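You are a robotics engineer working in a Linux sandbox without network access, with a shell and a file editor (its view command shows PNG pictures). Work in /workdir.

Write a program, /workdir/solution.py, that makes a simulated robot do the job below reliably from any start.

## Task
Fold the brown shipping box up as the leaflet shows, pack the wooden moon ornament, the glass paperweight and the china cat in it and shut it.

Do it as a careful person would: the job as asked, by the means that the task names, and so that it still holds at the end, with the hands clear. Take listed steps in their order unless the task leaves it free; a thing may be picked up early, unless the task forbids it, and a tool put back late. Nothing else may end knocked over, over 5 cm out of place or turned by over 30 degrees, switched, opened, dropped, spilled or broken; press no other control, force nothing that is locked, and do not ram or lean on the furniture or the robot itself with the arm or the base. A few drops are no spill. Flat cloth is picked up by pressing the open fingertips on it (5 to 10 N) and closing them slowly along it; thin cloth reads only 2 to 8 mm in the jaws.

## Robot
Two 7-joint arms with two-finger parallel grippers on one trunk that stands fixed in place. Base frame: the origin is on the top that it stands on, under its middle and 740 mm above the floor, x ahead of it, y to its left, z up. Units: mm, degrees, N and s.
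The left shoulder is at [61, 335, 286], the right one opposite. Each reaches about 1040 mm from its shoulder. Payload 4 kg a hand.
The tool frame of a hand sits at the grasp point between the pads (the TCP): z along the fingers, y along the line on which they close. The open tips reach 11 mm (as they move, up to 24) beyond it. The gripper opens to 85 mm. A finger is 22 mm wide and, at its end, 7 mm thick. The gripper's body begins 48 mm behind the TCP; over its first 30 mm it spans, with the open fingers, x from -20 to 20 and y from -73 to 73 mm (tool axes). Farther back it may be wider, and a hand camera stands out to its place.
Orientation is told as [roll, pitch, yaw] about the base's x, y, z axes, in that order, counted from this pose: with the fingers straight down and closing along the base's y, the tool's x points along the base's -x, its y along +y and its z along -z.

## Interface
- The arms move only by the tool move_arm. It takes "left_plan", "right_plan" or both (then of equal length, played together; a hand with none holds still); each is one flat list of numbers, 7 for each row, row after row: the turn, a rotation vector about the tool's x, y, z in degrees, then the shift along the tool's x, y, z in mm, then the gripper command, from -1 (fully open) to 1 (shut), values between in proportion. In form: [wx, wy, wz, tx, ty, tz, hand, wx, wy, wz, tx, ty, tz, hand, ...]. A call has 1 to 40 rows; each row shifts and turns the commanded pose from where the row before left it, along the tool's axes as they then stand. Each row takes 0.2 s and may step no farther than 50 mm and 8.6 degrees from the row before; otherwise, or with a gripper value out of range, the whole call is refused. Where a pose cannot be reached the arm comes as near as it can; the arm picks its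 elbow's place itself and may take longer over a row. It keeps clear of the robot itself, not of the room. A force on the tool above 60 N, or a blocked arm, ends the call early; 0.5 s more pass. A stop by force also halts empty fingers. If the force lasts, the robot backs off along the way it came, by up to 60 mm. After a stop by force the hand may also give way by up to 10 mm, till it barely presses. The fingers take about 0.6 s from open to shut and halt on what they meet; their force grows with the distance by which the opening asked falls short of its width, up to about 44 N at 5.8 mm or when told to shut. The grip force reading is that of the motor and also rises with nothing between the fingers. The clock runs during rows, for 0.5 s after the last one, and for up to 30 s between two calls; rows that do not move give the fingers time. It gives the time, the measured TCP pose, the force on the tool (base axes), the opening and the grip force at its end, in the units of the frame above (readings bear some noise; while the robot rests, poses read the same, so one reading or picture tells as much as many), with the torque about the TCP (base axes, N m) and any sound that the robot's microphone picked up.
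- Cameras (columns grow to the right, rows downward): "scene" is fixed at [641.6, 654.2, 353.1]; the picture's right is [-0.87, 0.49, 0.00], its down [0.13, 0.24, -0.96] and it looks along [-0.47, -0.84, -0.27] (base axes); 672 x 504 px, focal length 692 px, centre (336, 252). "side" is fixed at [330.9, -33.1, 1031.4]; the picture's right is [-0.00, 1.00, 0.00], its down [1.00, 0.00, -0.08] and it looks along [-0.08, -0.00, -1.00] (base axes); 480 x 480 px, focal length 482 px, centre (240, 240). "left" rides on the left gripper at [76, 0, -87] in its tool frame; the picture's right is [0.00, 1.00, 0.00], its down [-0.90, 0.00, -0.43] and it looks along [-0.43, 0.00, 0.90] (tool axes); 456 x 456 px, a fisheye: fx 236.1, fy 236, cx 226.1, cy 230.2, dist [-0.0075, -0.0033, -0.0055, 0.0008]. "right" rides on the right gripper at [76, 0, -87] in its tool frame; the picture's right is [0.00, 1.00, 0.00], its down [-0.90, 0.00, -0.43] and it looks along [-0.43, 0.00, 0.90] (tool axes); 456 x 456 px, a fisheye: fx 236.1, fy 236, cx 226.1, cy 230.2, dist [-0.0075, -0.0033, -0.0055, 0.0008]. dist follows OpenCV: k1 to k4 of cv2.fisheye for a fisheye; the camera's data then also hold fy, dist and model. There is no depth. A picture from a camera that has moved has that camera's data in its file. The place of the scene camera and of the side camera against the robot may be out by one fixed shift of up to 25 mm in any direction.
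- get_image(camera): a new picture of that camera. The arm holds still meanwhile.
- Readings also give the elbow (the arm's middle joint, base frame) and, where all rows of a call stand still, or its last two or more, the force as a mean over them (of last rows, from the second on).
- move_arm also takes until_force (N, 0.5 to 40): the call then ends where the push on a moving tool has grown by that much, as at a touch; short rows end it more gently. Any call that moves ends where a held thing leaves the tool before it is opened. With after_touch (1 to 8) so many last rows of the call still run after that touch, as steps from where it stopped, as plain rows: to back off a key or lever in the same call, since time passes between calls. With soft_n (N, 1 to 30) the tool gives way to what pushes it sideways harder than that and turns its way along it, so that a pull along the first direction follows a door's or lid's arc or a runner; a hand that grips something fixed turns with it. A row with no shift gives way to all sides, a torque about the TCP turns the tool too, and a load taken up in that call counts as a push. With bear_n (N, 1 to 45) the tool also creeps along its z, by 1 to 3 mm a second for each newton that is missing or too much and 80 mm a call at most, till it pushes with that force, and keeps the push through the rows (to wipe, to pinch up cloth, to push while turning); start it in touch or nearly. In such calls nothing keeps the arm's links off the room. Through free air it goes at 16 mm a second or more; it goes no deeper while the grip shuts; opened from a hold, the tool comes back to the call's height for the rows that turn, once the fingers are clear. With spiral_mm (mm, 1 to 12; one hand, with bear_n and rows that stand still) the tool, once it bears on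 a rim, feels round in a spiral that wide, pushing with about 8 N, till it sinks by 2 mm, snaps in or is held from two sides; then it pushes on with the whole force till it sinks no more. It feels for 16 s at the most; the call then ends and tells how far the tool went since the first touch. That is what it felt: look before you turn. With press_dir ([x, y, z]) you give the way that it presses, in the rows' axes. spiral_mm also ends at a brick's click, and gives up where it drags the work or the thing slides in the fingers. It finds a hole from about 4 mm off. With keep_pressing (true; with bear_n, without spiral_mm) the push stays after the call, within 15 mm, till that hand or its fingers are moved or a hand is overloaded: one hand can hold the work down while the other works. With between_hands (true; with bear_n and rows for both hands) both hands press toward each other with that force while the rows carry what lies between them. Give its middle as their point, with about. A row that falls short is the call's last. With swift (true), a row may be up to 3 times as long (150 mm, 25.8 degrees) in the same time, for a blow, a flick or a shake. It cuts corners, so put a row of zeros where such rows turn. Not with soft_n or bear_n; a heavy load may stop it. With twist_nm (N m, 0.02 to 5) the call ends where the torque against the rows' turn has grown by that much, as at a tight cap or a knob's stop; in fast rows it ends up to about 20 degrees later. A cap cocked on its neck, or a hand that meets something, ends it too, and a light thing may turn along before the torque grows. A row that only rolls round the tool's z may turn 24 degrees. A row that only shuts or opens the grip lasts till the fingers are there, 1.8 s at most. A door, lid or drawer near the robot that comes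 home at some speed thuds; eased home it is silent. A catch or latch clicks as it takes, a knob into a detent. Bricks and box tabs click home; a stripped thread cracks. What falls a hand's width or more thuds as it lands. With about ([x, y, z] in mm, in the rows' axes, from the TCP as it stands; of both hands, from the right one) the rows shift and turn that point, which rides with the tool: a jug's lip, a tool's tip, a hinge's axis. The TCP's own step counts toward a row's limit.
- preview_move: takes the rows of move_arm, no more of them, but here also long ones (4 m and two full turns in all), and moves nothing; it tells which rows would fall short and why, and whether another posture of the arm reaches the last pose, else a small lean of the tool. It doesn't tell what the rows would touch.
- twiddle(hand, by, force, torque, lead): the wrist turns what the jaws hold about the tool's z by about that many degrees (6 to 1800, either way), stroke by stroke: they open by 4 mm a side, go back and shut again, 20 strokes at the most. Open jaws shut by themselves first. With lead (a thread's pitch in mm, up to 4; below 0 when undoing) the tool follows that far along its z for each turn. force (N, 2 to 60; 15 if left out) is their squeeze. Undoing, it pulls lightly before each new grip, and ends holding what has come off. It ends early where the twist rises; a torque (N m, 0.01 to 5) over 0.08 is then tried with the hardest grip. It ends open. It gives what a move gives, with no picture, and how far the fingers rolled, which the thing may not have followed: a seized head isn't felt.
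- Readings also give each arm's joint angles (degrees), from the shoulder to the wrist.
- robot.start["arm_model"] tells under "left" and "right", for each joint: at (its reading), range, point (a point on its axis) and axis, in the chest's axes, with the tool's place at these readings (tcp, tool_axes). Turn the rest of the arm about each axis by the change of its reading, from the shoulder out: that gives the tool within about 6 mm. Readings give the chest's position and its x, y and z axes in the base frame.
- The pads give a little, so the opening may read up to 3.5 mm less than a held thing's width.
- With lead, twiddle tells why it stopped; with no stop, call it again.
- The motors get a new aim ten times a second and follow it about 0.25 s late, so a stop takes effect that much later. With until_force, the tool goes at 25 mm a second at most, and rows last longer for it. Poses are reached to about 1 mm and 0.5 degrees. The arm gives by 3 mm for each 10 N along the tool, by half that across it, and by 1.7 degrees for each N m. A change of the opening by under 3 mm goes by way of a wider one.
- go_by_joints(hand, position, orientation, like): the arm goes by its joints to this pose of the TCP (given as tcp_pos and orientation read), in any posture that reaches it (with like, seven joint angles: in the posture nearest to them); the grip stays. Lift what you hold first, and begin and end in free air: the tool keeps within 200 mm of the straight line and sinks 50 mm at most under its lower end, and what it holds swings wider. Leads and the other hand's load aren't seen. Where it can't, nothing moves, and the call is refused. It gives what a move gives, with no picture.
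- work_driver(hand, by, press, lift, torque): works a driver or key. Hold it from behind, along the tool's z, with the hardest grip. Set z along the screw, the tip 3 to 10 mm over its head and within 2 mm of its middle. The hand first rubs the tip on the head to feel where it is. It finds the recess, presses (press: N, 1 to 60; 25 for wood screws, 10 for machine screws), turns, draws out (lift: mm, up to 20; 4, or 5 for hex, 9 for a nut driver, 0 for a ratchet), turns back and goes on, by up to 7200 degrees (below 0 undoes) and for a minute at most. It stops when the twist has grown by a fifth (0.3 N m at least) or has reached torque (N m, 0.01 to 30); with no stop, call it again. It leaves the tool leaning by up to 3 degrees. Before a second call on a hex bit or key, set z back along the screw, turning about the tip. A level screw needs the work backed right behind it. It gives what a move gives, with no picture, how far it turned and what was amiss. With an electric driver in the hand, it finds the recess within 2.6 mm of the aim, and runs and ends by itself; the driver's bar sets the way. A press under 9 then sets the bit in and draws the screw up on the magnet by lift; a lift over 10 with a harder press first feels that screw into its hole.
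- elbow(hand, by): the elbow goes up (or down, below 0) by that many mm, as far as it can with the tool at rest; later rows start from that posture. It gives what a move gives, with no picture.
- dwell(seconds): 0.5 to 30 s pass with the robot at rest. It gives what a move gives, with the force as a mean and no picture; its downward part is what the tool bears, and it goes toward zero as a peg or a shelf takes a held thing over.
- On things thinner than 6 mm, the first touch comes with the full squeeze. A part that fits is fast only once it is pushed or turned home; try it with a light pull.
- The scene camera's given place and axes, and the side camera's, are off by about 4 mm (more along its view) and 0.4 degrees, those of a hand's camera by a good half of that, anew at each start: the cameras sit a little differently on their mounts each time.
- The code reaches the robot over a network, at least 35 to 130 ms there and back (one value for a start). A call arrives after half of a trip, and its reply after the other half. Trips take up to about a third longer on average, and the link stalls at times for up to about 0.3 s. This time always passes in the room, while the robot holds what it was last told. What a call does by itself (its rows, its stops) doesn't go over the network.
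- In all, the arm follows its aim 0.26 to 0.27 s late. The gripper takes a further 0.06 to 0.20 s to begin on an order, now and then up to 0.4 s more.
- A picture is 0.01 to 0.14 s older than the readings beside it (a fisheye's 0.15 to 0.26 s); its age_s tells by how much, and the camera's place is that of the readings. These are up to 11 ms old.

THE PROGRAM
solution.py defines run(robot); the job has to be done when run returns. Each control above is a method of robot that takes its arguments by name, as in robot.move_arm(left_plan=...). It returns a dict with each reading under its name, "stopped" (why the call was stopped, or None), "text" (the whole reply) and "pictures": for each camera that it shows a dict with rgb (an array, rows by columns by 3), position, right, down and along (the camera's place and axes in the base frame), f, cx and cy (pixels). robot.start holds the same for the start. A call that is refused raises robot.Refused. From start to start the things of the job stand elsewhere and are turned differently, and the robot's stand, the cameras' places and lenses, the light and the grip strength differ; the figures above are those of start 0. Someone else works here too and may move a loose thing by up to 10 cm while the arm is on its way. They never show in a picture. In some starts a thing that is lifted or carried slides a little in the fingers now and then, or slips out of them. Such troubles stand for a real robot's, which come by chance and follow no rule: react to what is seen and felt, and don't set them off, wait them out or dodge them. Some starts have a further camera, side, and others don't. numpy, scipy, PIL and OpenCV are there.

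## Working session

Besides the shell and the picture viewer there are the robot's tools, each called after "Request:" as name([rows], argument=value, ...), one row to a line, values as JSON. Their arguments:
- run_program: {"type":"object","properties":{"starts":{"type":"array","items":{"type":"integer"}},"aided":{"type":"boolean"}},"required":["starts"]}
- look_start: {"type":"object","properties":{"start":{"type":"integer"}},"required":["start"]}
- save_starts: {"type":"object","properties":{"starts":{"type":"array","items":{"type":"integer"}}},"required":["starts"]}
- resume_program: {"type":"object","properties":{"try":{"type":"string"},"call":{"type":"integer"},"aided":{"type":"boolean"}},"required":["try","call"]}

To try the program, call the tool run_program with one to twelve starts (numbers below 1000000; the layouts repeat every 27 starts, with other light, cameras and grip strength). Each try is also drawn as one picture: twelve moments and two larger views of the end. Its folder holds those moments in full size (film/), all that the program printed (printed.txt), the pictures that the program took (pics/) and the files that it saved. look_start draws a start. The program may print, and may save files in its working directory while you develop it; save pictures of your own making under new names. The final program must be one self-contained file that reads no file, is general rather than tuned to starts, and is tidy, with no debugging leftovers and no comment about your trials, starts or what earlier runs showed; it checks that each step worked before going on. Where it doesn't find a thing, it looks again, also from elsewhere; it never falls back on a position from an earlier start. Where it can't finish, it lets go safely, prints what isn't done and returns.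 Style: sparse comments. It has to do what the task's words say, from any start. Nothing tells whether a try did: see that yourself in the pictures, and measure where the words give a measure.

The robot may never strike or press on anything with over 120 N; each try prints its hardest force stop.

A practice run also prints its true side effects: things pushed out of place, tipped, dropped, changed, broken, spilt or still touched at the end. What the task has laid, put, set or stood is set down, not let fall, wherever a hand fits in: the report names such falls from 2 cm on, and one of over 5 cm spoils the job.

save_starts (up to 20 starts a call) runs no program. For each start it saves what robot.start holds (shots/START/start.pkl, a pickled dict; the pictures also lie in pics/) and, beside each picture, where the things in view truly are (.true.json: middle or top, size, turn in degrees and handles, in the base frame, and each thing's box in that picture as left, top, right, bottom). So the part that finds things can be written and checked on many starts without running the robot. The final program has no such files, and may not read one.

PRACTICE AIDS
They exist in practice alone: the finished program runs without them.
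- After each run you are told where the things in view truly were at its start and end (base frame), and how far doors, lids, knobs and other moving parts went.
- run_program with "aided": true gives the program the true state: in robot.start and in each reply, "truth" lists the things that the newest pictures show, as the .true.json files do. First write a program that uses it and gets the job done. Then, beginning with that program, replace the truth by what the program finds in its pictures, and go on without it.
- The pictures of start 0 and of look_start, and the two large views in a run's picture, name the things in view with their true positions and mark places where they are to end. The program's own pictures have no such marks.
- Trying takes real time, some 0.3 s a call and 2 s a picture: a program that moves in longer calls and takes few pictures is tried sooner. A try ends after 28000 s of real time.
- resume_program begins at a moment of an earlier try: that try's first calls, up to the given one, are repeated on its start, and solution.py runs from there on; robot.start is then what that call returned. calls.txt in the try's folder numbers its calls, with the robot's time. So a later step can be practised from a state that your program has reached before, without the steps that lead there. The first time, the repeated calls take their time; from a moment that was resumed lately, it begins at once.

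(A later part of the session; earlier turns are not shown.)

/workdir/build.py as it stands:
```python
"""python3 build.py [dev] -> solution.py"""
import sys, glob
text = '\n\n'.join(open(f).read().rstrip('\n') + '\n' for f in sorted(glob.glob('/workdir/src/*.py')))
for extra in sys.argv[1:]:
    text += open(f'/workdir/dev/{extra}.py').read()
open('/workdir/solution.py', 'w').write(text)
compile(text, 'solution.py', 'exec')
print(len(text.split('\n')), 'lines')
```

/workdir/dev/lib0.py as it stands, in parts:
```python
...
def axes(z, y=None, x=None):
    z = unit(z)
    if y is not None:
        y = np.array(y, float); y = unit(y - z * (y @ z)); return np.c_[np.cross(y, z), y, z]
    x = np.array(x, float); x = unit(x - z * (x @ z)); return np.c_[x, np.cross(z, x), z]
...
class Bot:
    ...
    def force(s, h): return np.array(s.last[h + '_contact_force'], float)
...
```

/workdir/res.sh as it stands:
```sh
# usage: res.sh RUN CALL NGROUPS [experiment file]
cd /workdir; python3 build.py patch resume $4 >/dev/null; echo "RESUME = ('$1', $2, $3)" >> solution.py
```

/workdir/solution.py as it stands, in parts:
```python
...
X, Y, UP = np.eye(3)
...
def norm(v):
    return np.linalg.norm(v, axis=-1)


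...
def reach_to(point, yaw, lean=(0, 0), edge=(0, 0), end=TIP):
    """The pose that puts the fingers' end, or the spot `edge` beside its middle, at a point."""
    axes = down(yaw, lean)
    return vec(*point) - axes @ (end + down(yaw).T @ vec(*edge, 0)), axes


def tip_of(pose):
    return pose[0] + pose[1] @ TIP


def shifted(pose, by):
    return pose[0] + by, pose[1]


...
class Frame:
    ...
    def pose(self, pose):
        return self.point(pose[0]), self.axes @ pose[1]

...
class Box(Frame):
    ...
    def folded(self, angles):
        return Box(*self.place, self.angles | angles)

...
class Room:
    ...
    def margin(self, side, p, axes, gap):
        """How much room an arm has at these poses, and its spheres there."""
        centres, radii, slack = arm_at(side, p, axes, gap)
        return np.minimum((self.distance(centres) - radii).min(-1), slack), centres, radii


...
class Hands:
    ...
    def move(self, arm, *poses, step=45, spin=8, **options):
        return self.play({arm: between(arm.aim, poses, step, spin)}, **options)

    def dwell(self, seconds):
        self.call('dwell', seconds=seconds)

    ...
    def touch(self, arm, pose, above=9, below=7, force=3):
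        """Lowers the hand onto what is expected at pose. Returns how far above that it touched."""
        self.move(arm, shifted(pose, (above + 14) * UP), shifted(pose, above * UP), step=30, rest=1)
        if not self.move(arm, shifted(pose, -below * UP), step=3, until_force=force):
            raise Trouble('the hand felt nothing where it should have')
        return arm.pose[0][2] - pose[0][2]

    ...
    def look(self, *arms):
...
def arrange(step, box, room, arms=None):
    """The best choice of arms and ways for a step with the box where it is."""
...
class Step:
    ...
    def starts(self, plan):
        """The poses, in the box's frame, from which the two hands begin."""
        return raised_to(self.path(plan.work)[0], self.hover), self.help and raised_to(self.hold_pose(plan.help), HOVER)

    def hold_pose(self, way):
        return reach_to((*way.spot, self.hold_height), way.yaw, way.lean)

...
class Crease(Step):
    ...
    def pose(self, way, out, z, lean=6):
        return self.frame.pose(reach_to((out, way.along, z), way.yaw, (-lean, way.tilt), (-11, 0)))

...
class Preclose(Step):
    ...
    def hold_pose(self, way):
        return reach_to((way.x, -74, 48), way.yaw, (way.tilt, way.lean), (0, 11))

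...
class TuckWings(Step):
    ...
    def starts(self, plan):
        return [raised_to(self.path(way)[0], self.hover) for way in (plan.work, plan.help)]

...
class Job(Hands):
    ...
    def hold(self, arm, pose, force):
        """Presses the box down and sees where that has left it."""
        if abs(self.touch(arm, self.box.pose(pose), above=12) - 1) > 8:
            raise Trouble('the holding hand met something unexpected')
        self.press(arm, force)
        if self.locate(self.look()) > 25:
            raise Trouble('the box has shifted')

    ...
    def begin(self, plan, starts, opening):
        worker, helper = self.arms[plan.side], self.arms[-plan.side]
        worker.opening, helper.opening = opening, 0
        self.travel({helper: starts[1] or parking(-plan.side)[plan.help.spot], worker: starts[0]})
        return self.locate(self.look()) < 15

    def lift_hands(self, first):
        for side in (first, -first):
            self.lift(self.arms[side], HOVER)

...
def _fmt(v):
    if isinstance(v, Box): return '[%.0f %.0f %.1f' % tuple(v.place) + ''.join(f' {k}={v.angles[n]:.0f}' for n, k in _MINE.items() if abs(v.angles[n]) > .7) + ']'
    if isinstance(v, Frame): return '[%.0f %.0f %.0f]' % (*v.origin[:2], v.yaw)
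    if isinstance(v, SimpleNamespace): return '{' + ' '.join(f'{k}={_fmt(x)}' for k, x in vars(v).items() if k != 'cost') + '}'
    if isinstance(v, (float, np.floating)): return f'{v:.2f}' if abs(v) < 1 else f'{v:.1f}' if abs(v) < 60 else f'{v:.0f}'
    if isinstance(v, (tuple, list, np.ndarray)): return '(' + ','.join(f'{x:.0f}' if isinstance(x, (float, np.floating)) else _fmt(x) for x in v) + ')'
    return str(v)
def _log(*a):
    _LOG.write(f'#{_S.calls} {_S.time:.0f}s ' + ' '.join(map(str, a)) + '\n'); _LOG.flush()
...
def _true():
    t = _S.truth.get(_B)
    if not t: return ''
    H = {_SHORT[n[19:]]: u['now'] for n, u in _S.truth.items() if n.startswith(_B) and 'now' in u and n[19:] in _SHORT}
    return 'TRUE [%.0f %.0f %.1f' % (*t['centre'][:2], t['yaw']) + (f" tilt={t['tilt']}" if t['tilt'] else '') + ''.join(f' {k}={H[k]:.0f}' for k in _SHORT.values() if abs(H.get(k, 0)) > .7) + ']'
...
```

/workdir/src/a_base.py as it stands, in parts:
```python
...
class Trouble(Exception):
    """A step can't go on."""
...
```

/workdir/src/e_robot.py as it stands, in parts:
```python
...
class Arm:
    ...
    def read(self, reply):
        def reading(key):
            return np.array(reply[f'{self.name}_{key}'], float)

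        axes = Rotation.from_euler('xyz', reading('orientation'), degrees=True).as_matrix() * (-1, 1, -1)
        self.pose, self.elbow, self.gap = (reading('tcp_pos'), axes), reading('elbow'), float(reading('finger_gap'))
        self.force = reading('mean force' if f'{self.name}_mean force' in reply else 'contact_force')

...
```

```bash
cd /workdir; cat > dev/x1.py <<'EOF'


def _ang():
    return '/'.join(w[3:] for w in _true()[5:].strip(' []').split() if w[:2] in ('FW', 'WT', 'IW'))
def experiment(job, groups):
    job.box = job.box.folded(groups[0][0].result); step = groups[1][0]
    for a in job.arms.values(): a.aim, a.pressing = a.pose, False
    plan = arrange(step, job.box, job.room, job.arms)
    job.begin(plan, [pose and job.box.pose(pose) for pose in step.starts(plan)], 0)
    arm, helper, way = job.arms[plan.side], job.arms[-plan.side], plan.work
    job.hold(helper, step.hold_pose(plan.help), 42)
    out = []
    def go(*points):
        for point in points:
            if point == 'look': job.look(); continue
            if np.isscalar(point): job.dwell(point); out.append('dwell ' + _ang()); continue
            job.move(arm, job.box.pose(step.pose(way, *point)))
            out.append(f"{_fmt(point[:2])}F{_fmt((job.box.axes.T @ arm.force)[1:])} {_ang()}")
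            if norm(arm.force) > 38: break
    try:
        job.move(arm, *[job.box.pose(step.pose(way, *p)) for p in EARLY])
        go(*PATH)
        job.touch(arm, job.box.pose(reach_to((way.x, -72, 48), way.yaw)), above=14)
        for _ in range(6):
            if arm.force[2] < 27:
                job.move(arm, shifted(arm.aim, -3 * UP)); out.append(f'top {tip_of(arm.pose)[2]:.1f} F{arm.force[2]:.0f} {_ang()}')
        job.lift_hands(plan.side); job.look()
    finally:
        _log('X', ' | '.join(out))
EARLY = (-178, 100), (-178, 60), (-142, 70), (-102, 83), (-84, 84), (-70, 80), (-62, 75), (-55, 71), (-48, 69)
EOF
cat > xp.sh <<'EOF'
# usage: xp.sh RUN CALL "PATH" ["more python"]
cd /workdir; bash res.sh $1 $2 1 x1; echo "PATH = $3" >> solution.py; echo "$4" >> solution.py
EOF
cat > xl.sh <<'EOF'
cd /workdir; d=$(ls -d runs/* | tail -1); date; grep -E ' X |END|heard|CRASH|PRINT|STOP' $d/log.txt | sed -E 's/ (RFE|LFE|RBE|LBE)=[0-9]+//g' | cut -c1-1500
EOF
bash xp.sh 052_start17 167 "(-41,68),(-47,66),(-45,58),(-42,50),(-39,44),(-37,36),(-39,28,3),(-44,22,5),(-51,21,7),(-57,22,9),(-63,24,11),(-68,26,12),(-73,28,12),(-78,30,12),(-83,31,12),(-72,30,12),(-50,25,10),(-48,70)"
```

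```text
(no output)
```

Request:
resume_program(try="052_start17", call=196, aided=true)

```text
start 17: the program ran to its end; ended at 403 s after 41 calls; force stops 0; side effects: none; picture: runs/059_start17/film.png
truly, at the start (base frame, mm): brown shipping box middle [184.0, 147.0, 2.0], turned -10.0 degrees; wooden moon ornament middle [158.0, 597.0, 14.0], turned -8.0 degrees; brown shipping box inside top [184.0, 149.0, 3.0], turned -10.0 degrees; glass paperweight middle [352.0, 532.0, 16.0], turned -74.0 degrees; china cat middle [261.0, 494.0, 14.0], turned 14.0 degrees; brown shipping box right front ear middle [286.0, 26.0, 2.0], turned to -0.0 degrees (shut 90.0, open 0.0); brown shipping box right side middle [304.0, 127.0, 2.0], turned to 0.0 degrees (shut 90.0, open 0.0); brown shipping box front wall middle [167.0, 50.0, 2.0], turned to -0.0 degrees (shut 90.0, open 0.0); brown shipping box wall top middle [163.0, 24.0, 2.0], turned to -0.0 degrees (shut 90.0, open 0.0); brown shipping box inner wall middle [158.0, -1.0, 2.0], turned to 0.0 degrees (shut 90.0, open 0.0); brown shipping box right back ear middle [321.0, 224.0, 2.0], turned to 0.0 degrees (shut 90.0, open 0.0); brown shipping box lid flap middle [232.0, 426.0, 2.0], turned to 0.0 degrees (shut 90.0, open 0.0); brown shipping box right lid wing middle [328.0, 322.0, 2.0], turned to 0.0 degrees (shut 90.0, open 0.0); brown shipping box back wall middle [201.0, 245.0, 2.0], turned to -0.0 degrees (shut 90.0, open 0.0); model tree middle [235.0, 770.0, 22.0], turned 90.0 degrees; brown shipping box lid middle [217.0, 338.0, 2.0], turned to 0.0 degrees (shut 90.0, open 0.0)
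truly, at the end (base frame, mm): brown shipping box middle [267.0, 63.0, 2.0], turned 1.0 degrees; wooden moon ornament middle [158.0, 597.0, 14.0], turned -8.0 degrees; brown shipping box inside top [267.0, 65.0, 3.0], turned 1.0 degrees; glass paperweight middle [352.0, 532.0, 16.0], turned -74.0 degrees; china cat middle [261.0, 494.0, 14.0], turned 14.0 degrees; brown shipping box inner wall middle [268.0, -30.0, 55.0], turned to 33.1 degrees (shut 90.0, open 0.0); brown shipping box wall top middle [268.0, -46.0, 36.0], turned to 56.9 degrees (shut 90.0, open 0.0); brown shipping box front wall middle [268.0, -30.0, 17.0], turned to 42.7 degrees (shut 90.0, open 0.0); brown shipping box left front ear middle [198.0, -10.0, 24.0], turned to 90.2 degrees (shut 90.0, open 0.0); brown shipping box back wall middle [266.0, 163.0, 2.0], turned to -0.0 degrees (shut 90.0, open 0.0); brown shipping box right back ear middle [341.0, 139.0, 25.0], turned to 85.7 degrees (shut 90.0, open 0.0); brown shipping box left back ear middle [193.0, 136.0, 24.0], turned to 89.9 degrees (shut 90.0, open 0.0); brown shipping box right front ear middle [340.0, -11.0, 26.0], turned to 86.1 degrees (shut 90.0, open 0.0); brown shipping box left side middle [168.0, 62.0, 24.0], turned to 90.6 degrees (shut 90.0, open 0.0); brown shipping box lid middle [265.0, 257.0, 2.0], turned to 0.0 degrees (shut 90.0, open 0.0); brown shipping box right side middle [367.0, 65.0, 24.0], turned to 86.7 degrees (shut 90.0, open 0.0)
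truly, parts that move: brown shipping box right front ear turns from 90 (shut) to 0 (open) degrees: -0 at the start, -0 to 102.9 on the way, 86.1 at the end; brown shipping box right side turns from 90 (shut) to 0 (open) degrees: 0 at the start, 0 to 90.6 on the way, 86.7 at the end; brown shipping box front wall turns from 90 (shut) to 0 (open) degrees: -0 at the start, -0 to 91.2 on the way, 42.7 at the end; brown shipping box wall top turns from 90 (shut) to 0 (open) degrees: -0 at the start, -0 to 98.4 on the way, 56.9 at the end; brown shipping box inner wall turns from 90 (shut) to 0 (open) degrees: 0 at the start, 0 to 60.7 on the way, 33.1 at the end; brown shipping box right back ear turns from 90 (shut) to 0 (open) degrees: 0 at the start, 0 to 85.8 on the way, 85.7 at the end; brown shipping box lid flap turns from 90 (shut) to 0 (open) degrees: 0 at the start, 0 to 0 on the way, 0 at the end; brown shipping box right lid wing turns from 90 (shut) to 0 (open) degrees: 0 at the start, 0 to 0.1 on the way, 0.1 at the end
```

```bash
bash /workdir/xl.sh
```

```text
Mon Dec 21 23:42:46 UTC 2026
#208 402s X (-41,68)F(-1,3) 91/56/11 | (-47,66)F(1,4) 86/62/11 | (-45,58)F(2,4) 84/72/12 | (-42,50)F(1,3) 85/81/12 | (-39,44)F(0,4) 88/87/12 | (-37,36)F(-1,4) 91/95/12 | (-39,28)F(0,6) 91/98/20 | (-44,22)F(3,5) 91/98/31 | (-51,21)F(6,2) 90/98/40 | (-57,22)F(6,1) 90/98/48 | (-63,24)F(7,0) 89/98/54 | (-68,26)F(10,0) 89/98/60 | (-73,28)F(14,-0) 89/98/60 | (-78,30)F(17,-1) 89/97/61 | (-83,31)F(19,2) 89/97/61 | (-72,30)F(6,7) 89/97/61 | (-50,25)F(1,2) 87/89/46 | (-48,70)F(0,0) 52/57/33 | top 50.5 F3 38/79/44 | top 49.4 F7 38/80/44 | top 49.1 F14 38/80/45 | top 49.0 F19 38/80/45 | top 48.9 F25 39/79/46 | top 48.6 F32 40/77/47
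#208 402s END TRUE [267 63 1.0 RS=87 LS=91 FW=43 WT=57 IW=33] cpu 4
```

```bash
cd /workdir; cat > dev/x2.py <<'EOF'


def _ang():
    return '/'.join(w[3:] for w in _true()[5:].strip(' []').split() if w[:2] in ('FW', 'WT', 'IW'))
def experiment(job, groups):
    if not isinstance(groups[0][0], RollOver):
        job.box = job.box.folded(groups[0][0].result); groups.pop(0)
    step = groups[0][0]
    for a in job.arms.values(): a.aim, a.pressing = a.pose, False
    plan = arrange(step, job.box, job.room, job.arms)
    _log(_fmt(plan))
    job.begin(plan, [pose and job.box.pose(pose) for pose in step.starts(plan)], 0)
    arm, helper, way = job.arms[plan.side], job.arms[-plan.side], plan.work
    job.hold(helper, step.hold_pose(plan.help), 42)
    out = []
    def one(y, z, lean=0): return step.pose(way, y, z, lean)
    def two(y, z, gap=None, lean=0):
        if gap is not None: arm.opening = gap
        return reach_to((way.x, y - max(arm.opening, 9) / 2, z), yaw2, (way.tilt, lean))
    def go(pose, *points):
        for point in points:
            if point == 'look': job.look(); continue
            if np.isscalar(point): job.dwell(point); out.append('dwell ' + _ang()); continue
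            job.move(arm, job.box.pose(pose(*point)))
            out.append(f"{_fmt(point[:2])}F{_fmt((job.box.axes.T @ arm.force)[1:])} {_ang()}" + (f' g{arm.gap:.0f}' if pose is two else ''))
            if norm(arm.force) > 38: break
    try:
        job.move(arm, *[job.box.pose(step.pose(way, *p)) for p in EARLY])
        go(one, *PATH)
        yaw2 = max((0, 180), key=lambda yaw: job.room.margin(arm.side, *job.box.pose(reach_to((way.x, -90, 60), yaw, (way.tilt, 0))), 45)[0])
        go(two, *PATH2)
        job.touch(arm, job.box.pose(reach_to((way.x, -72, 48), yaw2)), above=14)
        for _ in range(6):
            if arm.force[2] < 27:
                job.move(arm, shifted(arm.aim, -3 * UP)); out.append(f'top {tip_of(arm.pose)[2]:.1f} F{arm.force[2]:.0f} {_ang()}')
        job.lift_hands(plan.side); job.look()
    finally:
        _log('X', ' | '.join(out))
EARLY = (-178, 100), (-178, 60), (-142, 70), (-102, 83), (-84, 84), (-70, 80), (-62, 75), (-55, 71), (-48, 69)
EOF
cat > xp.sh <<'EOF'
# usage: xp.sh RUN CALL "PATH" ["more python"]
cd /workdir; bash res.sh $1 $2 1 x2; echo "PATH = $3" >> solution.py; echo "$4" >> solution.py
EOF
bash xp.sh 052_start17 167 "(-41,68),(-47,66),(-45,58),(-42,50),(-39,44),(-37,36),(-39,28,3),(-44,22,5),(-51,19,7),(-57,18,9),(-40,30),(-40,70),(-50,110)" "PATH2 = (-90,100,45),(-90,66),(-75,60),(-60,55),(-48,50),(-42,43),(-39,35),(-39,26),(-42,18),(-46,11),(-49,5),(-53,4.5,36),(-57,4.5,28),'look',(-68,4.5,0),(-68,4.5),'look',(-68,7),(-68,3),(-63,5,20),(-63,70),(-68,70,0)"
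```

```text
(no output)
```

Request:
resume_program(try="052_start17", call=196, aided=true)

```text
start 17: the program ran to its end; ended at 425 s after 59 calls; force stops 0; side effects: none; picture: runs/060_start17/film.png
truly, at the start (base frame, mm): brown shipping box middle [184.0, 147.0, 2.0], turned -10.0 degrees; wooden moon ornament middle [158.0, 597.0, 14.0], turned -8.0 degrees; brown shipping box inside top [184.0, 149.0, 3.0], turned -10.0 degrees; glass paperweight middle [352.0, 532.0, 16.0], turned -74.0 degrees; china cat middle [261.0, 494.0, 14.0], turned 14.0 degrees; brown shipping box right front ear middle [286.0, 26.0, 2.0], turned to -0.0 degrees (shut 90.0, open 0.0); brown shipping box right side middle [304.0, 127.0, 2.0], turned to 0.0 degrees (shut 90.0, open 0.0); brown shipping box front wall middle [167.0, 50.0, 2.0], turned to -0.0 degrees (shut 90.0, open 0.0); brown shipping box wall top middle [163.0, 24.0, 2.0], turned to -0.0 degrees (shut 90.0, open 0.0); brown shipping box inner wall middle [158.0, -1.0, 2.0], turned to 0.0 degrees (shut 90.0, open 0.0); brown shipping box right back ear middle [321.0, 224.0, 2.0], turned to 0.0 degrees (shut 90.0, open 0.0); brown shipping box lid flap middle [232.0, 426.0, 2.0], turned to 0.0 degrees (shut 90.0, open 0.0); brown shipping box right lid wing middle [328.0, 322.0, 2.0], turned to 0.0 degrees (shut 90.0, open 0.0); brown shipping box back wall middle [201.0, 245.0, 2.0], turned to -0.0 degrees (shut 90.0, open 0.0); model tree middle [235.0, 770.0, 22.0], turned 90.0 degrees; brown shipping box lid middle [217.0, 338.0, 2.0], turned to 0.0 degrees (shut 90.0, open 0.0)
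truly, at the end (base frame, mm): brown shipping box middle [266.0, 65.0, 2.0], turned 0.0 degrees; wooden moon ornament middle [158.0, 597.0, 14.0], turned -8.0 degrees; brown shipping box inside top [266.0, 67.0, 3.0], turned 0.0 degrees; glass paperweight middle [352.0, 532.0, 16.0], turned -74.0 degrees; china cat middle [261.0, 494.0, 14.0], turned 14.0 degrees; brown shipping box wall top middle [267.0, -9.0, 47.0], turned to 90.1 degrees (shut 90.0, open 0.0); brown shipping box inner wall middle [267.0, -5.0, 24.0], turned to 89.0 degrees (shut 90.0, open 0.0); brown shipping box front wall middle [267.0, -12.0, 24.0], turned to 89.3 degrees (shut 90.0, open 0.0); brown shipping box back wall middle [266.0, 164.0, 2.0], turned to -0.0 degrees (shut 90.0, open 0.0); brown shipping box right back ear middle [340.0, 141.0, 24.0], turned to 85.7 degrees (shut 90.0, open 0.0); brown shipping box left back ear middle [192.0, 138.0, 24.0], turned to 89.9 degrees (shut 90.0, open 0.0); brown shipping box right front ear middle [337.0, -8.0, 24.0], turned to 89.6 degrees (shut 90.0, open 0.0); brown shipping box left side middle [167.0, 65.0, 24.0], turned to 90.6 degrees (shut 90.0, open 0.0); brown shipping box lid middle [265.0, 258.0, 2.0], turned to 0.0 degrees (shut 90.0, open 0.0); brown shipping box right side middle [365.0, 66.0, 24.0], turned to 89.3 degrees (shut 90.0, open 0.0); brown shipping box right lid wing middle [377.0, 262.0, 2.0], turned to 0.1 degrees (shut 90.0, open 0.0)
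truly, parts that move: brown shipping box right front ear turns from 90 (shut) to 0 (open) degrees: -0 at the start, -0 to 98.2 on the way, 89.6 at the end; brown shipping box right side turns from 90 (shut) to 0 (open) degrees: 0 at the start, 0 to 90.6 on the way, 89.3 at the end; brown shipping box front wall turns from 90 (shut) to 0 (open) degrees: -0 at the start, -0 to 91.2 on the way, 89.3 at the end; brown shipping box wall top turns from 90 (shut) to 0 (open) degrees: -0 at the start, -0 to 98.5 on the way, 90.1 at the end; brown shipping box inner wall turns from 90 (shut) to 0 (open) degrees: 0 at the start, 0 to 108.5 on the way, 89 at the end; brown shipping box right back ear turns from 90 (shut) to 0 (open) degrees: 0 at the start, 0 to 85.8 on the way, 85.7 at the end; brown shipping box lid flap turns from 90 (shut) to 0 (open) degrees: 0 at the start, 0 to 0 on the way, 0 at the end; brown shipping box right lid wing turns from 90 (shut) to 0 (open) degrees: 0 at the start, 0 to 0.1 on the way, 0.1 at the end
```

```bash
bash /workdir/xl.sh
```

```text
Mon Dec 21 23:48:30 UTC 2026
#216 414s move_arm heard: click, click
#226 424s X (-41,68)F(-1,3) 91/55/10 | (-47,66)F(2,4) 85/62/11 | (-45,58)F(2,4) 85/71/12 | (-42,50)F(0,3) 85/80/12 | (-39,44)F(1,3) 88/87/11 | (-37,36)F(-1,4) 91/95/11 | (-39,28)F(-0,5) 91/98/19 | (-44,22)F(3,5) 91/98/30 | (-51,19)F(5,2) 90/98/40 | (-57,18)F(5,1) 90/98/51 | (-40,30)F(1,1) 86/89/35 | (-40,70)F(-0,1) 52/56/23 | (-50,110)F(-0,1) 52/56/23 | (-90,100)F(-0,0) 52/56/23 g46 | (-90,66)F(-0,-1) 52/56/23 g46 | (-75,60)F(-0,1) 60/67/25 g46 | (-60,55)F(-0,1) 75/69/25 g46 | (-48,50)F(-1,1) 80/74/27 g46 | (-42,43)F(-1,1) 83/78/30 g46 | (-39,35)F(0,1) 85/83/33 g46 | (-39,26)F(1,2) 86/90/35 g46 | (-42,18)F(1,2) 88/93/42 g46 | (-46,11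)F(1,3) 88/97/47 g46 | (-49,5)F(3,1) 88/97/52 g46 | (-53,4)F(4,1) 88/98/58 g37 | (-57,4)F(6,0) 89/97/61 g29 | (-68,4)F(1,7) 90/72/108 g9 | (-68,4)F(-2,8) 90/72/108 g9 | (-68,7)F(-2,1) 90/73/107 g9 | (-68,3)F(-5,11) 90/73/107 g9 | (-63,5)F(-1,4) 90/77/102 g20 | (-63,70)F(-0,1) 90/78/101 g20 | (-68,70)F(0,0) 90/78/101 g0 | top 48.8 F6 90/81/98 | top 48.5 F11 90/81/98 | top 48.0 F17 91/85/94 | top 47.7 F23 91/89/90 | top 47.6 F28 91/90/89
#226 424s END TRUE [266 65 0.0 RS=89 LS=91 FW=89 WT=90 IW=89] cpu 5
```

```bash
cd /workdir; bash xp.sh 052_start48 238 "(-41,68),(-47,66),(-45,58),(-42,50),(-42,43),(-42,36),(-44,28,3),(-48,22,5),(-40,30),(-40,70),(-50,110)" "PATH2 = (-90,100,45),(-90,66),(-75,60),(-60,55),(-48,50),(-42,43),(-39,35),(-39,26),(-42,18),(-46,11),(-49,5),(-53,4.5,36),(-57,4.5,28),'look',(-68,5.5,0),(-68,5.5),'look',(-63,6,20),(-63,70),(-68,70,0)"
```

```text
(no output)
```

Request:
resume_program(try="052_start48", call=264, aided=true)

```text
start 48: the program ran to its end; ended at 482 s after 42 calls; force stops 0; side effects: order box back is still touched; picture: runs/061_start48/film.png
truly, at the start (base frame, mm): brown shipping box middle [199.0, 119.0, 2.0], turned -34.0 degrees; wooden moon ornament middle [104.0, 557.0, 14.0], turned 116.0 degrees; brown shipping box inside top [200.0, 121.0, 3.0], turned -34.0 degrees; glass paperweight middle [249.0, 530.0, 16.0], turned -83.0 degrees; china cat middle [314.0, 630.0, 14.0], turned 141.0 degrees; brown shipping box right side middle [300.0, 52.0, 2.0], turned to 0.0 degrees (shut 90.0, open 0.0); brown shipping box right back ear middle [355.0, 134.0, 2.0], turned to 0.0 degrees (shut 90.0, open 0.0); brown shipping box right front ear middle [244.0, -33.0, 2.0], turned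 to -0.0 degrees (shut 90.0, open 0.0); brown shipping box right lid wing middle [400.0, 221.0, 2.0], turned to 0.0 degrees (shut 90.0, open 0.0); wide tower middle [105.0, 820.0, 47.0], turned 90.0 degrees; brown shipping box back wall middle [254.0, 202.0, 2.0], turned to -0.0 degrees (shut 90.0, open 0.0); model tree middle [185.0, 820.0, 22.0], turned 90.0 degrees; brown shipping box front wall middle [144.0, 37.0, 2.0], turned to -0.0 degrees (shut 90.0, open 0.0); brown shipping box wall top middle [130.0, 15.0, 2.0], turned to -0.0 degrees (shut 90.0, open 0.0); brown shipping box lid middle [306.0, 280.0, 2.0], turned to -0.0 degrees (shut 90.0, open 0.0); brown shipping box inner wall middle [116.0, -6.0, 2.0], turned to 0.0 degrees (shut 90.0, open 0.0)
truly, at the end (base frame, mm): brown shipping box middle [262.0, 143.0, 2.0], turned -42.0 degrees; wooden moon ornament middle [104.0, 557.0, 14.0], turned 116.0 degrees; brown shipping box inside top [263.0, 144.0, 3.0], turned -42.0 degrees; glass paperweight middle [249.0, 530.0, 16.0], turned -83.0 degrees; china cat middle [314.0, 630.0, 14.0], turned 141.0 degrees; brown shipping box back wall middle [329.0, 216.0, 1.0], turned to -0.1 degrees (shut 90.0, open 0.0); brown shipping box inner wall middle [192.0, 66.0, 40.0], turned to 18.5 degrees (shut 90.0, open 0.0); brown shipping box front wall middle [196.0, 70.0, 9.0], turned to 18.5 degrees (shut 90.0, open 0.0); brown shipping box wall top middle [183.0, 56.0, 19.0], turned to 89.1 degrees (shut 90.0, open 0.0); brown shipping box left back ear middle [257.0, 250.0, 26.0], turned to 85.2 degrees (shut 90.0, open 0.0); brown shipping box left front ear middle [158.0, 137.0, 27.0], turned to 86.3 degrees (shut 90.0, open 0.0); brown shipping box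 right back ear middle [368.0, 148.0, 25.0], turned to 85.8 degrees (shut 90.0, open 0.0); brown shipping box right front ear middle [265.0, 40.0, 25.0], turned to 89.2 degrees (shut 90.0, open 0.0); brown shipping box lid middle [393.0, 285.0, 2.0], turned to 0.8 degrees (shut 90.0, open 0.0); brown shipping box left side middle [188.0, 211.0, 24.0], turned to 84.0 degrees (shut 90.0, open 0.0); brown shipping box right side middle [336.0, 75.0, 24.0], turned to 87.9 degrees (shut 90.0, open 0.0)
truly, parts that move: brown shipping box right side turns from 90 (shut) to 0 (open) degrees: 0 at the start, 0 to 91.5 on the way, 87.9 at the end; brown shipping box right back ear turns from 90 (shut) to 0 (open) degrees: 0 at the start, 0 to 85.9 on the way, 85.8 at the end; brown shipping box right front ear turns from 90 (shut) to 0 (open) degrees: -0 at the start, -0 to 145.1 on the way, 89.2 at the end; brown shipping box right lid wing turns from 90 (shut) to 0 (open) degrees: 0 at the start, 0 to 0 on the way, 0 at the end; brown shipping box back wall turns from 90 (shut) to 0 (open) degrees: -0 at the start, -0.1 to -0 on the way, -0.1 at the end; brown shipping box front wall turns from 90 (shut) to 0 (open) degrees: -0 at the start, -0.1 to 99.1 on the way, 18.5 at the end; brown shipping box wall top turns from 90 (shut) to 0 (open) degrees: -0 at the start, -0 to 152.1 on the way, 89.1 at the end; brown shipping box lid turns from 90 (shut) to 0 (open) degrees: -0 at the start, -0 to 0.8 on the way, 0.8 at the end
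TROUBLE the hand felt nothing where it should have
```

```bash
bash /workdir/xl.sh
```

```text
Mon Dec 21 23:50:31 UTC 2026
#280 482s X (-41,68)F(-1,3) 99/45/11 | (-47,66)F(2,5) 95/49/12 | (-45,58)F(2,5) 94/58/13 | (-42,50)F(-0,8) 93/63/15 | (-42,43)F(-2,15) 93/58/28 | (-42,36)F(-5,25) 93/56/33 | (-44,28)F(-6,37) 93/54/38 | (-48,22)F(-2,44) 92/53/41 | (-90,100)F(0,-0) 55/35/18 g45 | (-90,66)F(1,-0) 43/35/18 g45 | (-75,60)F(-0,-0) 43/35/18 g45 | (-60,55)F(-0,0) 47/36/19 g46 | (-48,50)F(-2,4) 56/50/22 g46 | (-42,43)F(-3,9) 56/72/26 g46 | (-39,35)F(-7,19) 54/92/23 g47 | (-39,26)F(-8,32) 54/100/14 g48 | (-42,18)F(-21,25) 20/120/7 g50 | (-46,11)F(-4,4) 4/137/28 g46 | (-49,5)F(-1,8) 142/28 g46 | (-53,4)F(-4,7) 148/29 g37 | (-57,4)F(-3,5) 152/28 g28 | (-68,6)F(-2,5) 2/151/29 g0 | (-68,6)F(-1,5) 2/151/29 g0 | (-63,6)F(1,4) 3/150/30 g20 | (-63,70)F(0,1) 18/89/18 g20 | (-68,70)F(0,-0) 18/89/18 g0
#280 482s PRINT TROUBLE the hand felt nothing where it should have
#280 482s END TRUE [262 143 -42.0 RS=88 LS=84 FW=18 WT=89 IW=18 LID=1] cpu 5
```

```bash
cd /workdir; python3 - <<'EOF'
import re
s=open('dev/x2.py').read()
s=s.replace("def one(y, z, lean=0): return step.pose(way, y, z, lean)","def one(y, z, lean=0): return reach_to((way.x, y, z), way.yaw, (way.tilt, lean))")
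s=s.replace("""    return '/'.join(w[3:] for w in _true()[5:].strip(' []').split() if w[:2] in ('FW', 'WT', 'IW'))""","""    W = _true()[5:].strip(' []').split()
    return '/'.join(w[3:] for w in W if w[:2] in ('FW', 'WT', 'IW')) + ''.join(' ' + w for w in W if w[:3] in ('RFE', 'LFE') and int(w[4:]) > 95)""")
s=s.replace("if norm(arm.force) > 38: break","if norm(arm.force) > 22: raise Trouble('jam')")
open('dev/x2.py','w').write(s)
EOF
grep -E 'DONE|upright' runs/052_start48/log.txt | sed -E 's/ \[[^]]*\] TRUE/ TRUE/' | cut -c1-150
P2="PATH2 = (-90,100,45),(-90,66),(-75,60),(-60,55),(-48,50),(-43,43),(-42,35),(-43,26),(-45,18),(-47,11),(-49,5),(-53,4.5,36),(-57,4.5,28),'look',(-68,5.5,0),(-68,5.5),'look',(-63,6,20),(-63,70),(-68,70,0)"
bash xp.sh 052_start48 238 "(-30,68),(-31,67,12),(-35,63,12),(-38,58,12),(-40,53,12),(-41,49,12),(-42,60,12),(-55,110)" "$P2"
```

```text
#44 84s DONE folding the right side up TRUE [197 121 -34.0 RS=90 RFE=-28 RBE=-28]
#74 136s DONE folding the left side up TRUE [205 114 -34.0 RS=90 LS=86 RFE=-28 LFE=-13 RBE=-28 LBE=-13]
#96 170s DONE folding the right back ear in TRUE [205 115 -34.0 RS=86 LS=86 RFE=-28 LFE=-13 RBE=85 LBE=-13]
#116 199s DONE folding the right front ear in TRUE [205 115 -34.0 RS=87 LS=86 RFE=89 LFE=-13 RBE=85 LBE=-13]
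#135 228s DONE folding the left front ear in TRUE [205 115 -34.0 RS=87 LS=82 RFE=89 LFE=88 RBE=85 LBE=-13]
#166 296s DONE folding the left back ear in TRUE [258 137 -44.0 RS=87 LS=82 RFE=89 LFE=88 RBE=85 LBE=88]
#264 437s DONE raising the front TRUE [262 142 -44.0 RS=82 LS=82 RFE=89 LFE=88 RBE=85 LBE=88 FW=50 WT=1 IW=1]
```

Request:
resume_program(try="052_start48", call=264, aided=true)

```text
start 48: the program ran to its end; ended at 468 s after 29 calls; force stops 0; side effects: order box front is still touched; order box roll is still touched; order box inner is still touched; order box back is still touched; picture: runs/062_start48/film.png
truly, at the start (base frame, mm): brown shipping box middle [199.0, 119.0, 2.0], turned -34.0 degrees; wooden moon ornament middle [104.0, 557.0, 14.0], turned 116.0 degrees; brown shipping box inside top [200.0, 121.0, 3.0], turned -34.0 degrees; glass paperweight middle [249.0, 530.0, 16.0], turned -83.0 degrees; china cat middle [314.0, 630.0, 14.0], turned 141.0 degrees; brown shipping box right side middle [300.0, 52.0, 2.0], turned to 0.0 degrees (shut 90.0, open 0.0); brown shipping box right back ear middle [355.0, 134.0, 2.0], turned to 0.0 degrees (shut 90.0, open 0.0); brown shipping box right front ear middle [244.0, -33.0, 2.0], turned to -0.0 degrees (shut 90.0, open 0.0); brown shipping box right lid wing middle [400.0, 221.0, 2.0], turned to 0.0 degrees (shut 90.0, open 0.0); wide tower middle [105.0, 820.0, 47.0], turned 90.0 degrees; brown shipping box back wall middle [254.0, 202.0, 2.0], turned to -0.0 degrees (shut 90.0, open 0.0); model tree middle [185.0, 820.0, 22.0], turned 90.0 degrees; brown shipping box front wall middle [144.0, 37.0, 2.0], turned to -0.0 degrees (shut 90.0, open 0.0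); brown shipping box wall top middle [130.0, 15.0, 2.0], turned to -0.0 degrees (shut 90.0, open 0.0); brown shipping box lid middle [306.0, 280.0, 2.0], turned to -0.0 degrees (shut 90.0, open 0.0); brown shipping box inner wall middle [116.0, -6.0, 2.0], turned to 0.0 degrees (shut 90.0, open 0.0)
truly, at the end (base frame, mm): brown shipping box middle [261.0, 142.0, 2.0], turned -42.0 degrees; wooden moon ornament middle [104.0, 557.0, 14.0], turned 116.0 degrees; brown shipping box inside top [263.0, 143.0, 3.0], turned -42.0 degrees; glass paperweight middle [249.0, 530.0, 16.0], turned -83.0 degrees; china cat middle [314.0, 630.0, 14.0], turned 141.0 degrees; brown shipping box front wall middle [201.0, 76.0, 20.0], turned to 55.0 degrees (shut 90.0, open 0.0); brown shipping box wall top middle [193.0, 68.0, 42.0], turned to 61.7 degrees (shut 90.0, open 0.0); brown shipping box back wall middle [328.0, 215.0, 1.0], turned to -0.1 degrees (shut 90.0, open 0.0); brown shipping box inner wall middle [202.0, 77.0, 64.0], turned to 4.0 degrees (shut 90.0, open 0.0); brown shipping box right front ear middle [265.0, 39.0, 26.0], turned to 89.1 degrees (shut 90.0, open 0.0); brown shipping box left front ear middle [157.0, 135.0, 26.0], turned to 86.3 degrees (shut 90.0, open 0.0); brown shipping box left back ear middle [257.0, 248.0, 26.0], turned to 85.2 degrees (shut 90.0, open 0.0); brown shipping box right back ear middle [367.0, 147.0, 25.0], turned to 85.8 degrees (shut 90.0, open 0.0); brown shipping box lid middle [392.0, 285.0, 2.0], turned to 0.7 degrees (shut 90.0, open 0.0); brown shipping box right side middle [335.0, 74.0, 24.0], turned to 86.6 degrees (shut 90.0, open 0.0); brown shipping box left side middle [187.0, 210.0, 24.0], turned to 85.7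 degrees (shut 90.0, open 0.0)
truly, parts that move: brown shipping box right side turns from 90 (shut) to 0 (open) degrees: 0 at the start, 0 to 86.6 on the way, 86.6 at the end; brown shipping box right back ear turns from 90 (shut) to 0 (open) degrees: 0 at the start, 0 to 85.9 on the way, 85.8 at the end; brown shipping box right front ear turns from 90 (shut) to 0 (open) degrees: -0 at the start, -0 to 146 on the way, 89.1 at the end; brown shipping box right lid wing turns from 90 (shut) to 0 (open) degrees: 0 at the start, 0 to 0 on the way, 0 at the end; brown shipping box back wall turns from 90 (shut) to 0 (open) degrees: -0 at the start, -0.1 to 0.1 on the way, -0.1 at the end; brown shipping box front wall turns from 90 (shut) to 0 (open) degrees: -0 at the start, -0 to 100.6 on the way, 55 at the end; brown shipping box wall top turns from 90 (shut) to 0 (open) degrees: -0 at the start, -0 to 84.3 on the way, 61.7 at the end; brown shipping box lid turns from 90 (shut) to 0 (open) degrees: -0 at the start, -0 to 0.7 on the way, 0.7 at the end
TROUBLE jam
```

```bash
bash /workdir/xl.sh
```

```text
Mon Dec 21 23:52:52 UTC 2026
#267 468s X (-30,68)F(-1,3) 100/43/11 | (-31,67)F(-0,4) 98/45/11 | (-35,63)F(2,6) 93/54/12 | (-38,58)F(2,5) 87/65/13 | (-40,53)F(2,5) 83/74/13 | (-41,49)F(2,4) 79/84/13 | (-42,60)F(0,2) 78/79/8 | (-55,110)F(-0,1) 55/42/1 | (-90,100)F(0,-0) 55/42/1 g45 | (-90,66)F(0,-1) 55/42/1 g45 | (-75,60)F(0,0) 55/42/1 g45 | (-60,55)F(-0,-0) 55/42/1 g45 | (-48,50)F(-1,2) 64/46/1 g45 | (-43,43)F(-2,2) 74/42/1 g45 | (-42,35)F(-2,1) 76/42/1 g45 | (-43,26)F(-1,-0) 74/42/1 g45 | (-45,18)F(-2,6) 71/44/2 g46 | (-47,11)F(-7,15) 65/52/2 g47 | (-49,5)F(-13,21) 55/62/4 g48
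#267 468s PRINT TROUBLE jam
#267 468s END TRUE [261 142 -42.0 RS=87 LS=86 FW=55 WT=62 IW=4] cpu 4
```

```bash
cd /workdir; cat > /tmp/p.sh <<'EOF'
P1="(-30,68),(-31,67,12),(-35,63,12),(-38,58,12),(-39,53,12),(-39,48,12),(-38,42,12),(-37,35,12),(-37,28,12),(-39,22,12),(-43,18,12),(-32,30,12),(-32,70,12),(-40,110)"
P2="PATH2 = (-100,100,45),(-100,64),(-75,60),(-60,55),(-48,50),(-43,43),(-42,35),(-43,26),(-45,18),(-47,11),(-49,5),(-53,4.5,36),(-57,4.5,28),'look',(-68,5.5,0),(-68,5.5),'look',(-63,6,20),(-63,70),(-68,70,0)"
EOF
. /tmp/p.sh; bash xp.sh 052_start48 238 "$P1" "$P2"
```

```text
(no output)
```

Request:
resume_program(try="052_start48", call=264, aided=true)

```text
start 48: the program ran to its end; ended at 456 s after 20 calls; force stops 0; side effects: order box inner is still touched; order box back is still touched; picture: runs/063_start48/film.png
truly, at the start (base frame, mm): brown shipping box middle [199.0, 119.0, 2.0], turned -34.0 degrees; wooden moon ornament middle [104.0, 557.0, 14.0], turned 116.0 degrees; brown shipping box inside top [200.0, 121.0, 3.0], turned -34.0 degrees; glass paperweight middle [249.0, 530.0, 16.0], turned -83.0 degrees; china cat middle [314.0, 630.0, 14.0], turned 141.0 degrees; brown shipping box right side middle [300.0, 52.0, 2.0], turned to 0.0 degrees (shut 90.0, open 0.0); brown shipping box right back ear middle [355.0, 134.0, 2.0], turned to 0.0 degrees (shut 90.0, open 0.0); brown shipping box right front ear middle [244.0, -33.0, 2.0], turned to -0.0 degrees (shut 90.0, open 0.0); brown shipping box right lid wing middle [400.0, 221.0, 2.0], turned to 0.0 degrees (shut 90.0, open 0.0); wide tower middle [105.0, 820.0, 47.0], turned 90.0 degrees; brown shipping box back wall middle [254.0, 202.0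, 2.0], turned to -0.0 degrees (shut 90.0, open 0.0); model tree middle [185.0, 820.0, 22.0], turned 90.0 degrees; brown shipping box front wall middle [144.0, 37.0, 2.0], turned to -0.0 degrees (shut 90.0, open 0.0); brown shipping box wall top middle [130.0, 15.0, 2.0], turned to -0.0 degrees (shut 90.0, open 0.0); brown shipping box lid middle [306.0, 280.0, 2.0], turned to -0.0 degrees (shut 90.0, open 0.0); brown shipping box inner wall middle [116.0, -6.0, 2.0], turned to 0.0 degrees (shut 90.0, open 0.0)
truly, at the end (base frame, mm): brown shipping box middle [261.0, 142.0, 1.0], turned -42.0 degrees; wooden moon ornament middle [104.0, 557.0, 14.0], turned 116.0 degrees; brown shipping box inside top [262.0, 143.0, 3.0], turned -42.0 degrees; glass paperweight middle [249.0, 530.0, 16.0], turned -83.0 degrees; china cat middle [314.0, 630.0, 14.0], turned 141.0 degrees; brown shipping box back wall middle [328.0, 215.0, 1.0], turned to -0.1 degrees (shut 90.0, open 0.0); brown shipping box inner wall middle [225.0, 102.0, 41.0], turned to 27.7 degrees (shut 90.0, open 0.0); brown shipping box wall top middle [209.0, 85.0, 47.0], turned to 86.1 degrees (shut 90.0, open 0.0); brown shipping box front wall middle [208.0, 84.0, 24.0], turned to 83.9 degrees (shut 90.0, open 0.0); brown shipping box left back ear middle [258.0, 247.0, 23.0], turned to 85.2 degrees (shut 90.0, open 0.0); brown shipping box right back ear middle [366.0, 148.0, 23.0], turned to 85.8 degrees (shut 90.0, open 0.0); brown shipping box right front ear middle [266.0, 43.0, 23.0], turned to 97.6 degrees (shut 90.0, open 0.0); brown shipping box lid middle [392.0, 284.0, 2.0], turned to 0.7 degrees (shut 90.0, open 0.0); brown shipping box left front ear middle [163.0, 139.0, 23.0], turned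 to 99.3 degrees (shut 90.0, open 0.0); brown shipping box right side middle [334.0, 76.0, 24.0], turned to 91.8 degrees (shut 90.0, open 0.0); brown shipping box left side middle [189.0, 208.0, 24.0], turned to 92.0 degrees (shut 90.0, open 0.0)
truly, parts that move: brown shipping box right side turns from 90 (shut) to 0 (open) degrees: 0 at the start, 0 to 91.8 on the way, 91.8 at the end; brown shipping box right back ear turns from 90 (shut) to 0 (open) degrees: 0 at the start, 0 to 85.9 on the way, 85.8 at the end; brown shipping box right front ear turns from 90 (shut) to 0 (open) degrees: -0 at the start, -0 to 144.4 on the way, 97.6 at the end; brown shipping box right lid wing turns from 90 (shut) to 0 (open) degrees: 0 at the start, 0 to 0 on the way, 0 at the end; brown shipping box back wall turns from 90 (shut) to 0 (open) degrees: -0 at the start, -0.1 to 0.1 on the way, -0.1 at the end; brown shipping box front wall turns from 90 (shut) to 0 (open) degrees: -0 at the start, -0 to 99.5 on the way, 83.9 at the end; brown shipping box wall top turns from 90 (shut) to 0 (open) degrees: -0 at the start, -0 to 93.3 on the way, 86.1 at the end; brown shipping box lid turns from 90 (shut) to 0 (open) degrees: -0 at the start, -0 to 0.7 on the way, 0.7 at the end
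TROUBLE jam
```

```bash
bash /workdir/xl.sh
```

```text
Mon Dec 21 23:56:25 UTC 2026
#258 456s X (-30,68)F(-2,3) 99/44/11 | (-31,67)F(0,4) 97/45/11 | (-35,63)F(2,5) 92/54/12 | (-38,58)F(2,5) 85/66/13 | (-39,53)F(2,5) 83/74/13 | (-39,48)F(2,5) 81/82/13 | (-38,42)F(1,4) 81/91/12 | (-37,35)F(1,6) 83/93/14 | (-37,28)F(-3,18) 83/91/20 | (-39,22)F(-3,26) 84/86/28
#258 456s PRINT TROUBLE jam
#258 456s END TRUE [261 142 -42.0 RS=92 LS=92 FW=84 WT=86 IW=28] cpu 4
```

```bash
cd /workdir; cat > /tmp/p.sh <<'EOF'
P1="(-30,68),(-31,67,12),(-35,63,12),(-38,58,12),(-38,53,12),(-37,47,12),(-36,41,12),(-36,35,12),(-36,54,12),(-28,54,12),(-28,44,12),(-28,35,12),(-30,27,12),(-34,20,12),(-40,16,12),(-46,15,12),(-30,28,12),(-30,70,12),(-40,110)"
P2="PATH2 = (-100,100,45),(-100,64),(-75,60),(-60,55),(-48,50),(-42,43),(-40,35),(-40,26),(-43,18),(-46,11),(-49,5),(-53,4.5,36),(-57,4.5,28),'look',(-68,5.5,0),(-68,5.5),'look',(-63,6,20),(-63,70),(-68,70,0)"
EOF
. /tmp/p.sh; bash xp.sh 052_start48 238 "$P1" "$P2"
```

```text
(no output)
```

Request:
resume_program(try="052_start48", call=264, aided=true)

```text
start 48: the program ran to its end; ended at 507 s after 64 calls; force stops 0; side effects: none; picture: runs/064_start48/film.png
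truly, at the start (base frame, mm): brown shipping box middle [199.0, 119.0, 2.0], turned -34.0 degrees; wooden moon ornament middle [104.0, 557.0, 14.0], turned 116.0 degrees; brown shipping box inside top [200.0, 121.0, 3.0], turned -34.0 degrees; glass paperweight middle [249.0, 530.0, 16.0], turned -83.0 degrees; china cat middle [314.0, 630.0, 14.0], turned 141.0 degrees; brown shipping box right side middle [300.0, 52.0, 2.0], turned to 0.0 degrees (shut 90.0, open 0.0); brown shipping box right back ear middle [355.0, 134.0, 2.0], turned to 0.0 degrees (shut 90.0, open 0.0); brown shipping box right front ear middle [244.0, -33.0, 2.0], turned to -0.0 degrees (shut 90.0, open 0.0); brown shipping box right lid wing middle [400.0, 221.0, 2.0], turned to 0.0 degrees (shut 90.0, open 0.0); wide tower middle [105.0, 820.0, 47.0], turned 90.0 degrees; brown shipping box back wall middle [254.0, 202.0, 2.0], turned to -0.0 degrees (shut 90.0, open 0.0); model tree middle [185.0, 820.0, 22.0], turned 90.0 degrees; brown shipping box front wall middle [144.0, 37.0, 2.0], turned to -0.0 degrees (shut 90.0, open 0.0); brown shipping box wall top middle [130.0, 15.0, 2.0], turned to -0.0 degrees (shut 90.0, open 0.0); brown shipping box lid middle [306.0, 280.0, 2.0], turned to -0.0 degrees (shut 90.0, open 0.0); brown shipping box inner wall middle [116.0, -6.0, 2.0], turned to 0.0 degrees (shut 90.0, open 0.0)
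truly, at the end (base frame, mm): brown shipping box middle [262.0, 142.0, 2.0], turned -42.0 degrees; wooden moon ornament middle [104.0, 557.0, 14.0], turned 116.0 degrees; brown shipping box inside top [263.0, 143.0, 3.0], turned -42.0 degrees; glass paperweight middle [249.0, 530.0, 16.0], turned -83.0 degrees; china cat middle [314.0, 630.0, 14.0], turned 141.0 degrees; brown shipping box wall top middle [212.0, 88.0, 47.0], turned to 90.8 degrees (shut 90.0, open 0.0); brown shipping box inner wall middle [214.0, 91.0, 24.0], turned to 88.3 degrees (shut 90.0, open 0.0); brown shipping box front wall middle [210.0, 85.0, 24.0], turned to 89.4 degrees (shut 90.0, open 0.0); brown shipping box back wall middle [329.0, 215.0, 2.0], turned to -0.0 degrees (shut 90.0, open 0.0); brown shipping box right front ear middle [264.0, 40.0, 24.0], turned to 89.6 degrees (shut 90.0, open 0.0); brown shipping box left back ear middle [258.0, 247.0, 24.0], turned to 85.2 degrees (shut 90.0, open 0.0); brown shipping box right back ear middle [366.0, 148.0, 24.0], turned to 85.8 degrees (shut 90.0, open 0.0); brown shipping box lid middle [392.0, 285.0, 2.0], turned to 0.0 degrees (shut 90.0, open 0.0); brown shipping box left side middle [188.0, 209.0, 24.0], turned to 89.4 degrees (shut 90.0, open 0.0); brown shipping box right side middle [334.0, 75.0, 24.0], turned to 90.6 degrees (shut 90.0, open 0.0); brown shipping box left lid wing middle [312.0, 362.0, 2.0], turned to 0.2 degrees (shut 90.0, open 0.0)
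truly, parts that move: brown shipping box right side turns from 90 (shut) to 0 (open) degrees: 0 at the start, 0 to 90.7 on the way, 90.6 at the end; brown shipping box right back ear turns from 90 (shut) to 0 (open) degrees: 0 at the start, 0 to 85.9 on the way, 85.8 at the end; brown shipping box right front ear turns from 90 (shut) to 0 (open) degrees: -0 at the start, -0 to 146 on the way, 89.6 at the end; brown shipping box right lid wing turns from 90 (shut) to 0 (open) degrees: 0 at the start, 0 to 0 on the way, 0 at the end; brown shipping box back wall turns from 90 (shut) to 0 (open) degrees: -0 at the start, -0.1 to -0 on the way, -0 at the end; brown shipping box front wall turns from 90 (shut) to 0 (open) degrees: -0 at the start, -0 to 100.4 on the way, 89.4 at the end; brown shipping box wall top turns from 90 (shut) to 0 (open) degrees: -0 at the start, -0 to 97.7 on the way, 90.8 at the end; brown shipping box lid turns from 90 (shut) to 0 (open) degrees: -0 at the start, -0 to 0.8 on the way, 0 at the end
```

```bash
bash /workdir/xl.sh
```

```text
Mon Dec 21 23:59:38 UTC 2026
#291 495s move_arm heard: click, click
#302 507s X (-30,68)F(-1,3) 100/43/11 | (-31,67)F(-0,4) 98/45/11 | (-35,63)F(2,5) 92/54/12 | (-38,58)F(2,5) 86/66/13 | (-38,53)F(3,5) 85/72/13 | (-37,47)F(2,4) 84/84/13 | (-36,41)F(1,4) 85/90/13 | (-36,35)F(2,6) 86/92/12 | (-36,54)F(0,2) 83/84/7 | (-28,54)F(0,2) 86/80/6 | (-28,44)F(1,2) 85/90/8 | (-28,35)F(0,4) 86/95/13 | (-30,27)F(0,6) 87/97/22 | (-34,20)F(4,4) 88/98/34 | (-40,16)F(5,1) 88/98/46 | (-46,15)F(6,-0) 88/98/56 | (-30,28)F(0,3) 86/87/38 | (-30,70)F(-0,1) 56/56/26 | (-40,110)F(-0,0) 56/56/26 | (-100,100)F(0,0) 56/56/26 g46 | (-100,64)F(0,-1) 56/56/26 g46 | (-75,60)F(0,1) 66/63/26 g46 | (-60,55)F(-1,1) 79/65/27 g46 | (-48,50)F(-0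,1) 81/70/29 g46 | (-42,43)F(-0,2) 84/73/32 g46 | (-40,35)F(1,2) 86/80/36 g46 | (-40,26)F(0,2) 87/87/38 g46 | (-43,18)F(2,2) 87/89/46 g46 | (-46,11)F(2,1) 88/94/50 g46 | (-49,5)F(2,3) 88/97/54 g46 | (-53,4)F(3,2) 89/98/60 g36 | (-57,4)F(7,1) 89/97/61 g29 | (-68,6)F(1,6) 90/70/110 g9 | (-68,6)F(0,6) 90/70/110 g9 | (-63,6)F(0,-0) 90/76/103 g20 | (-63,70)F(0,1) 90/77/102 g20 | (-68,70)F(-0,0) 90/77/102 g0 | top 48.6 F6 90/81/98 | top 48.4 F12 91/81/98 | top 48.2 F16 91/82/97 | top 47.9 F21 91/85/94 | top 47.5 F26 91/89/90 | top 47.3 F34 91/90/88
#302 507s END TRUE [262 142 -42.0 RS=91 LS=89 FW=89 WT=91 IW=88] cpu 5
```

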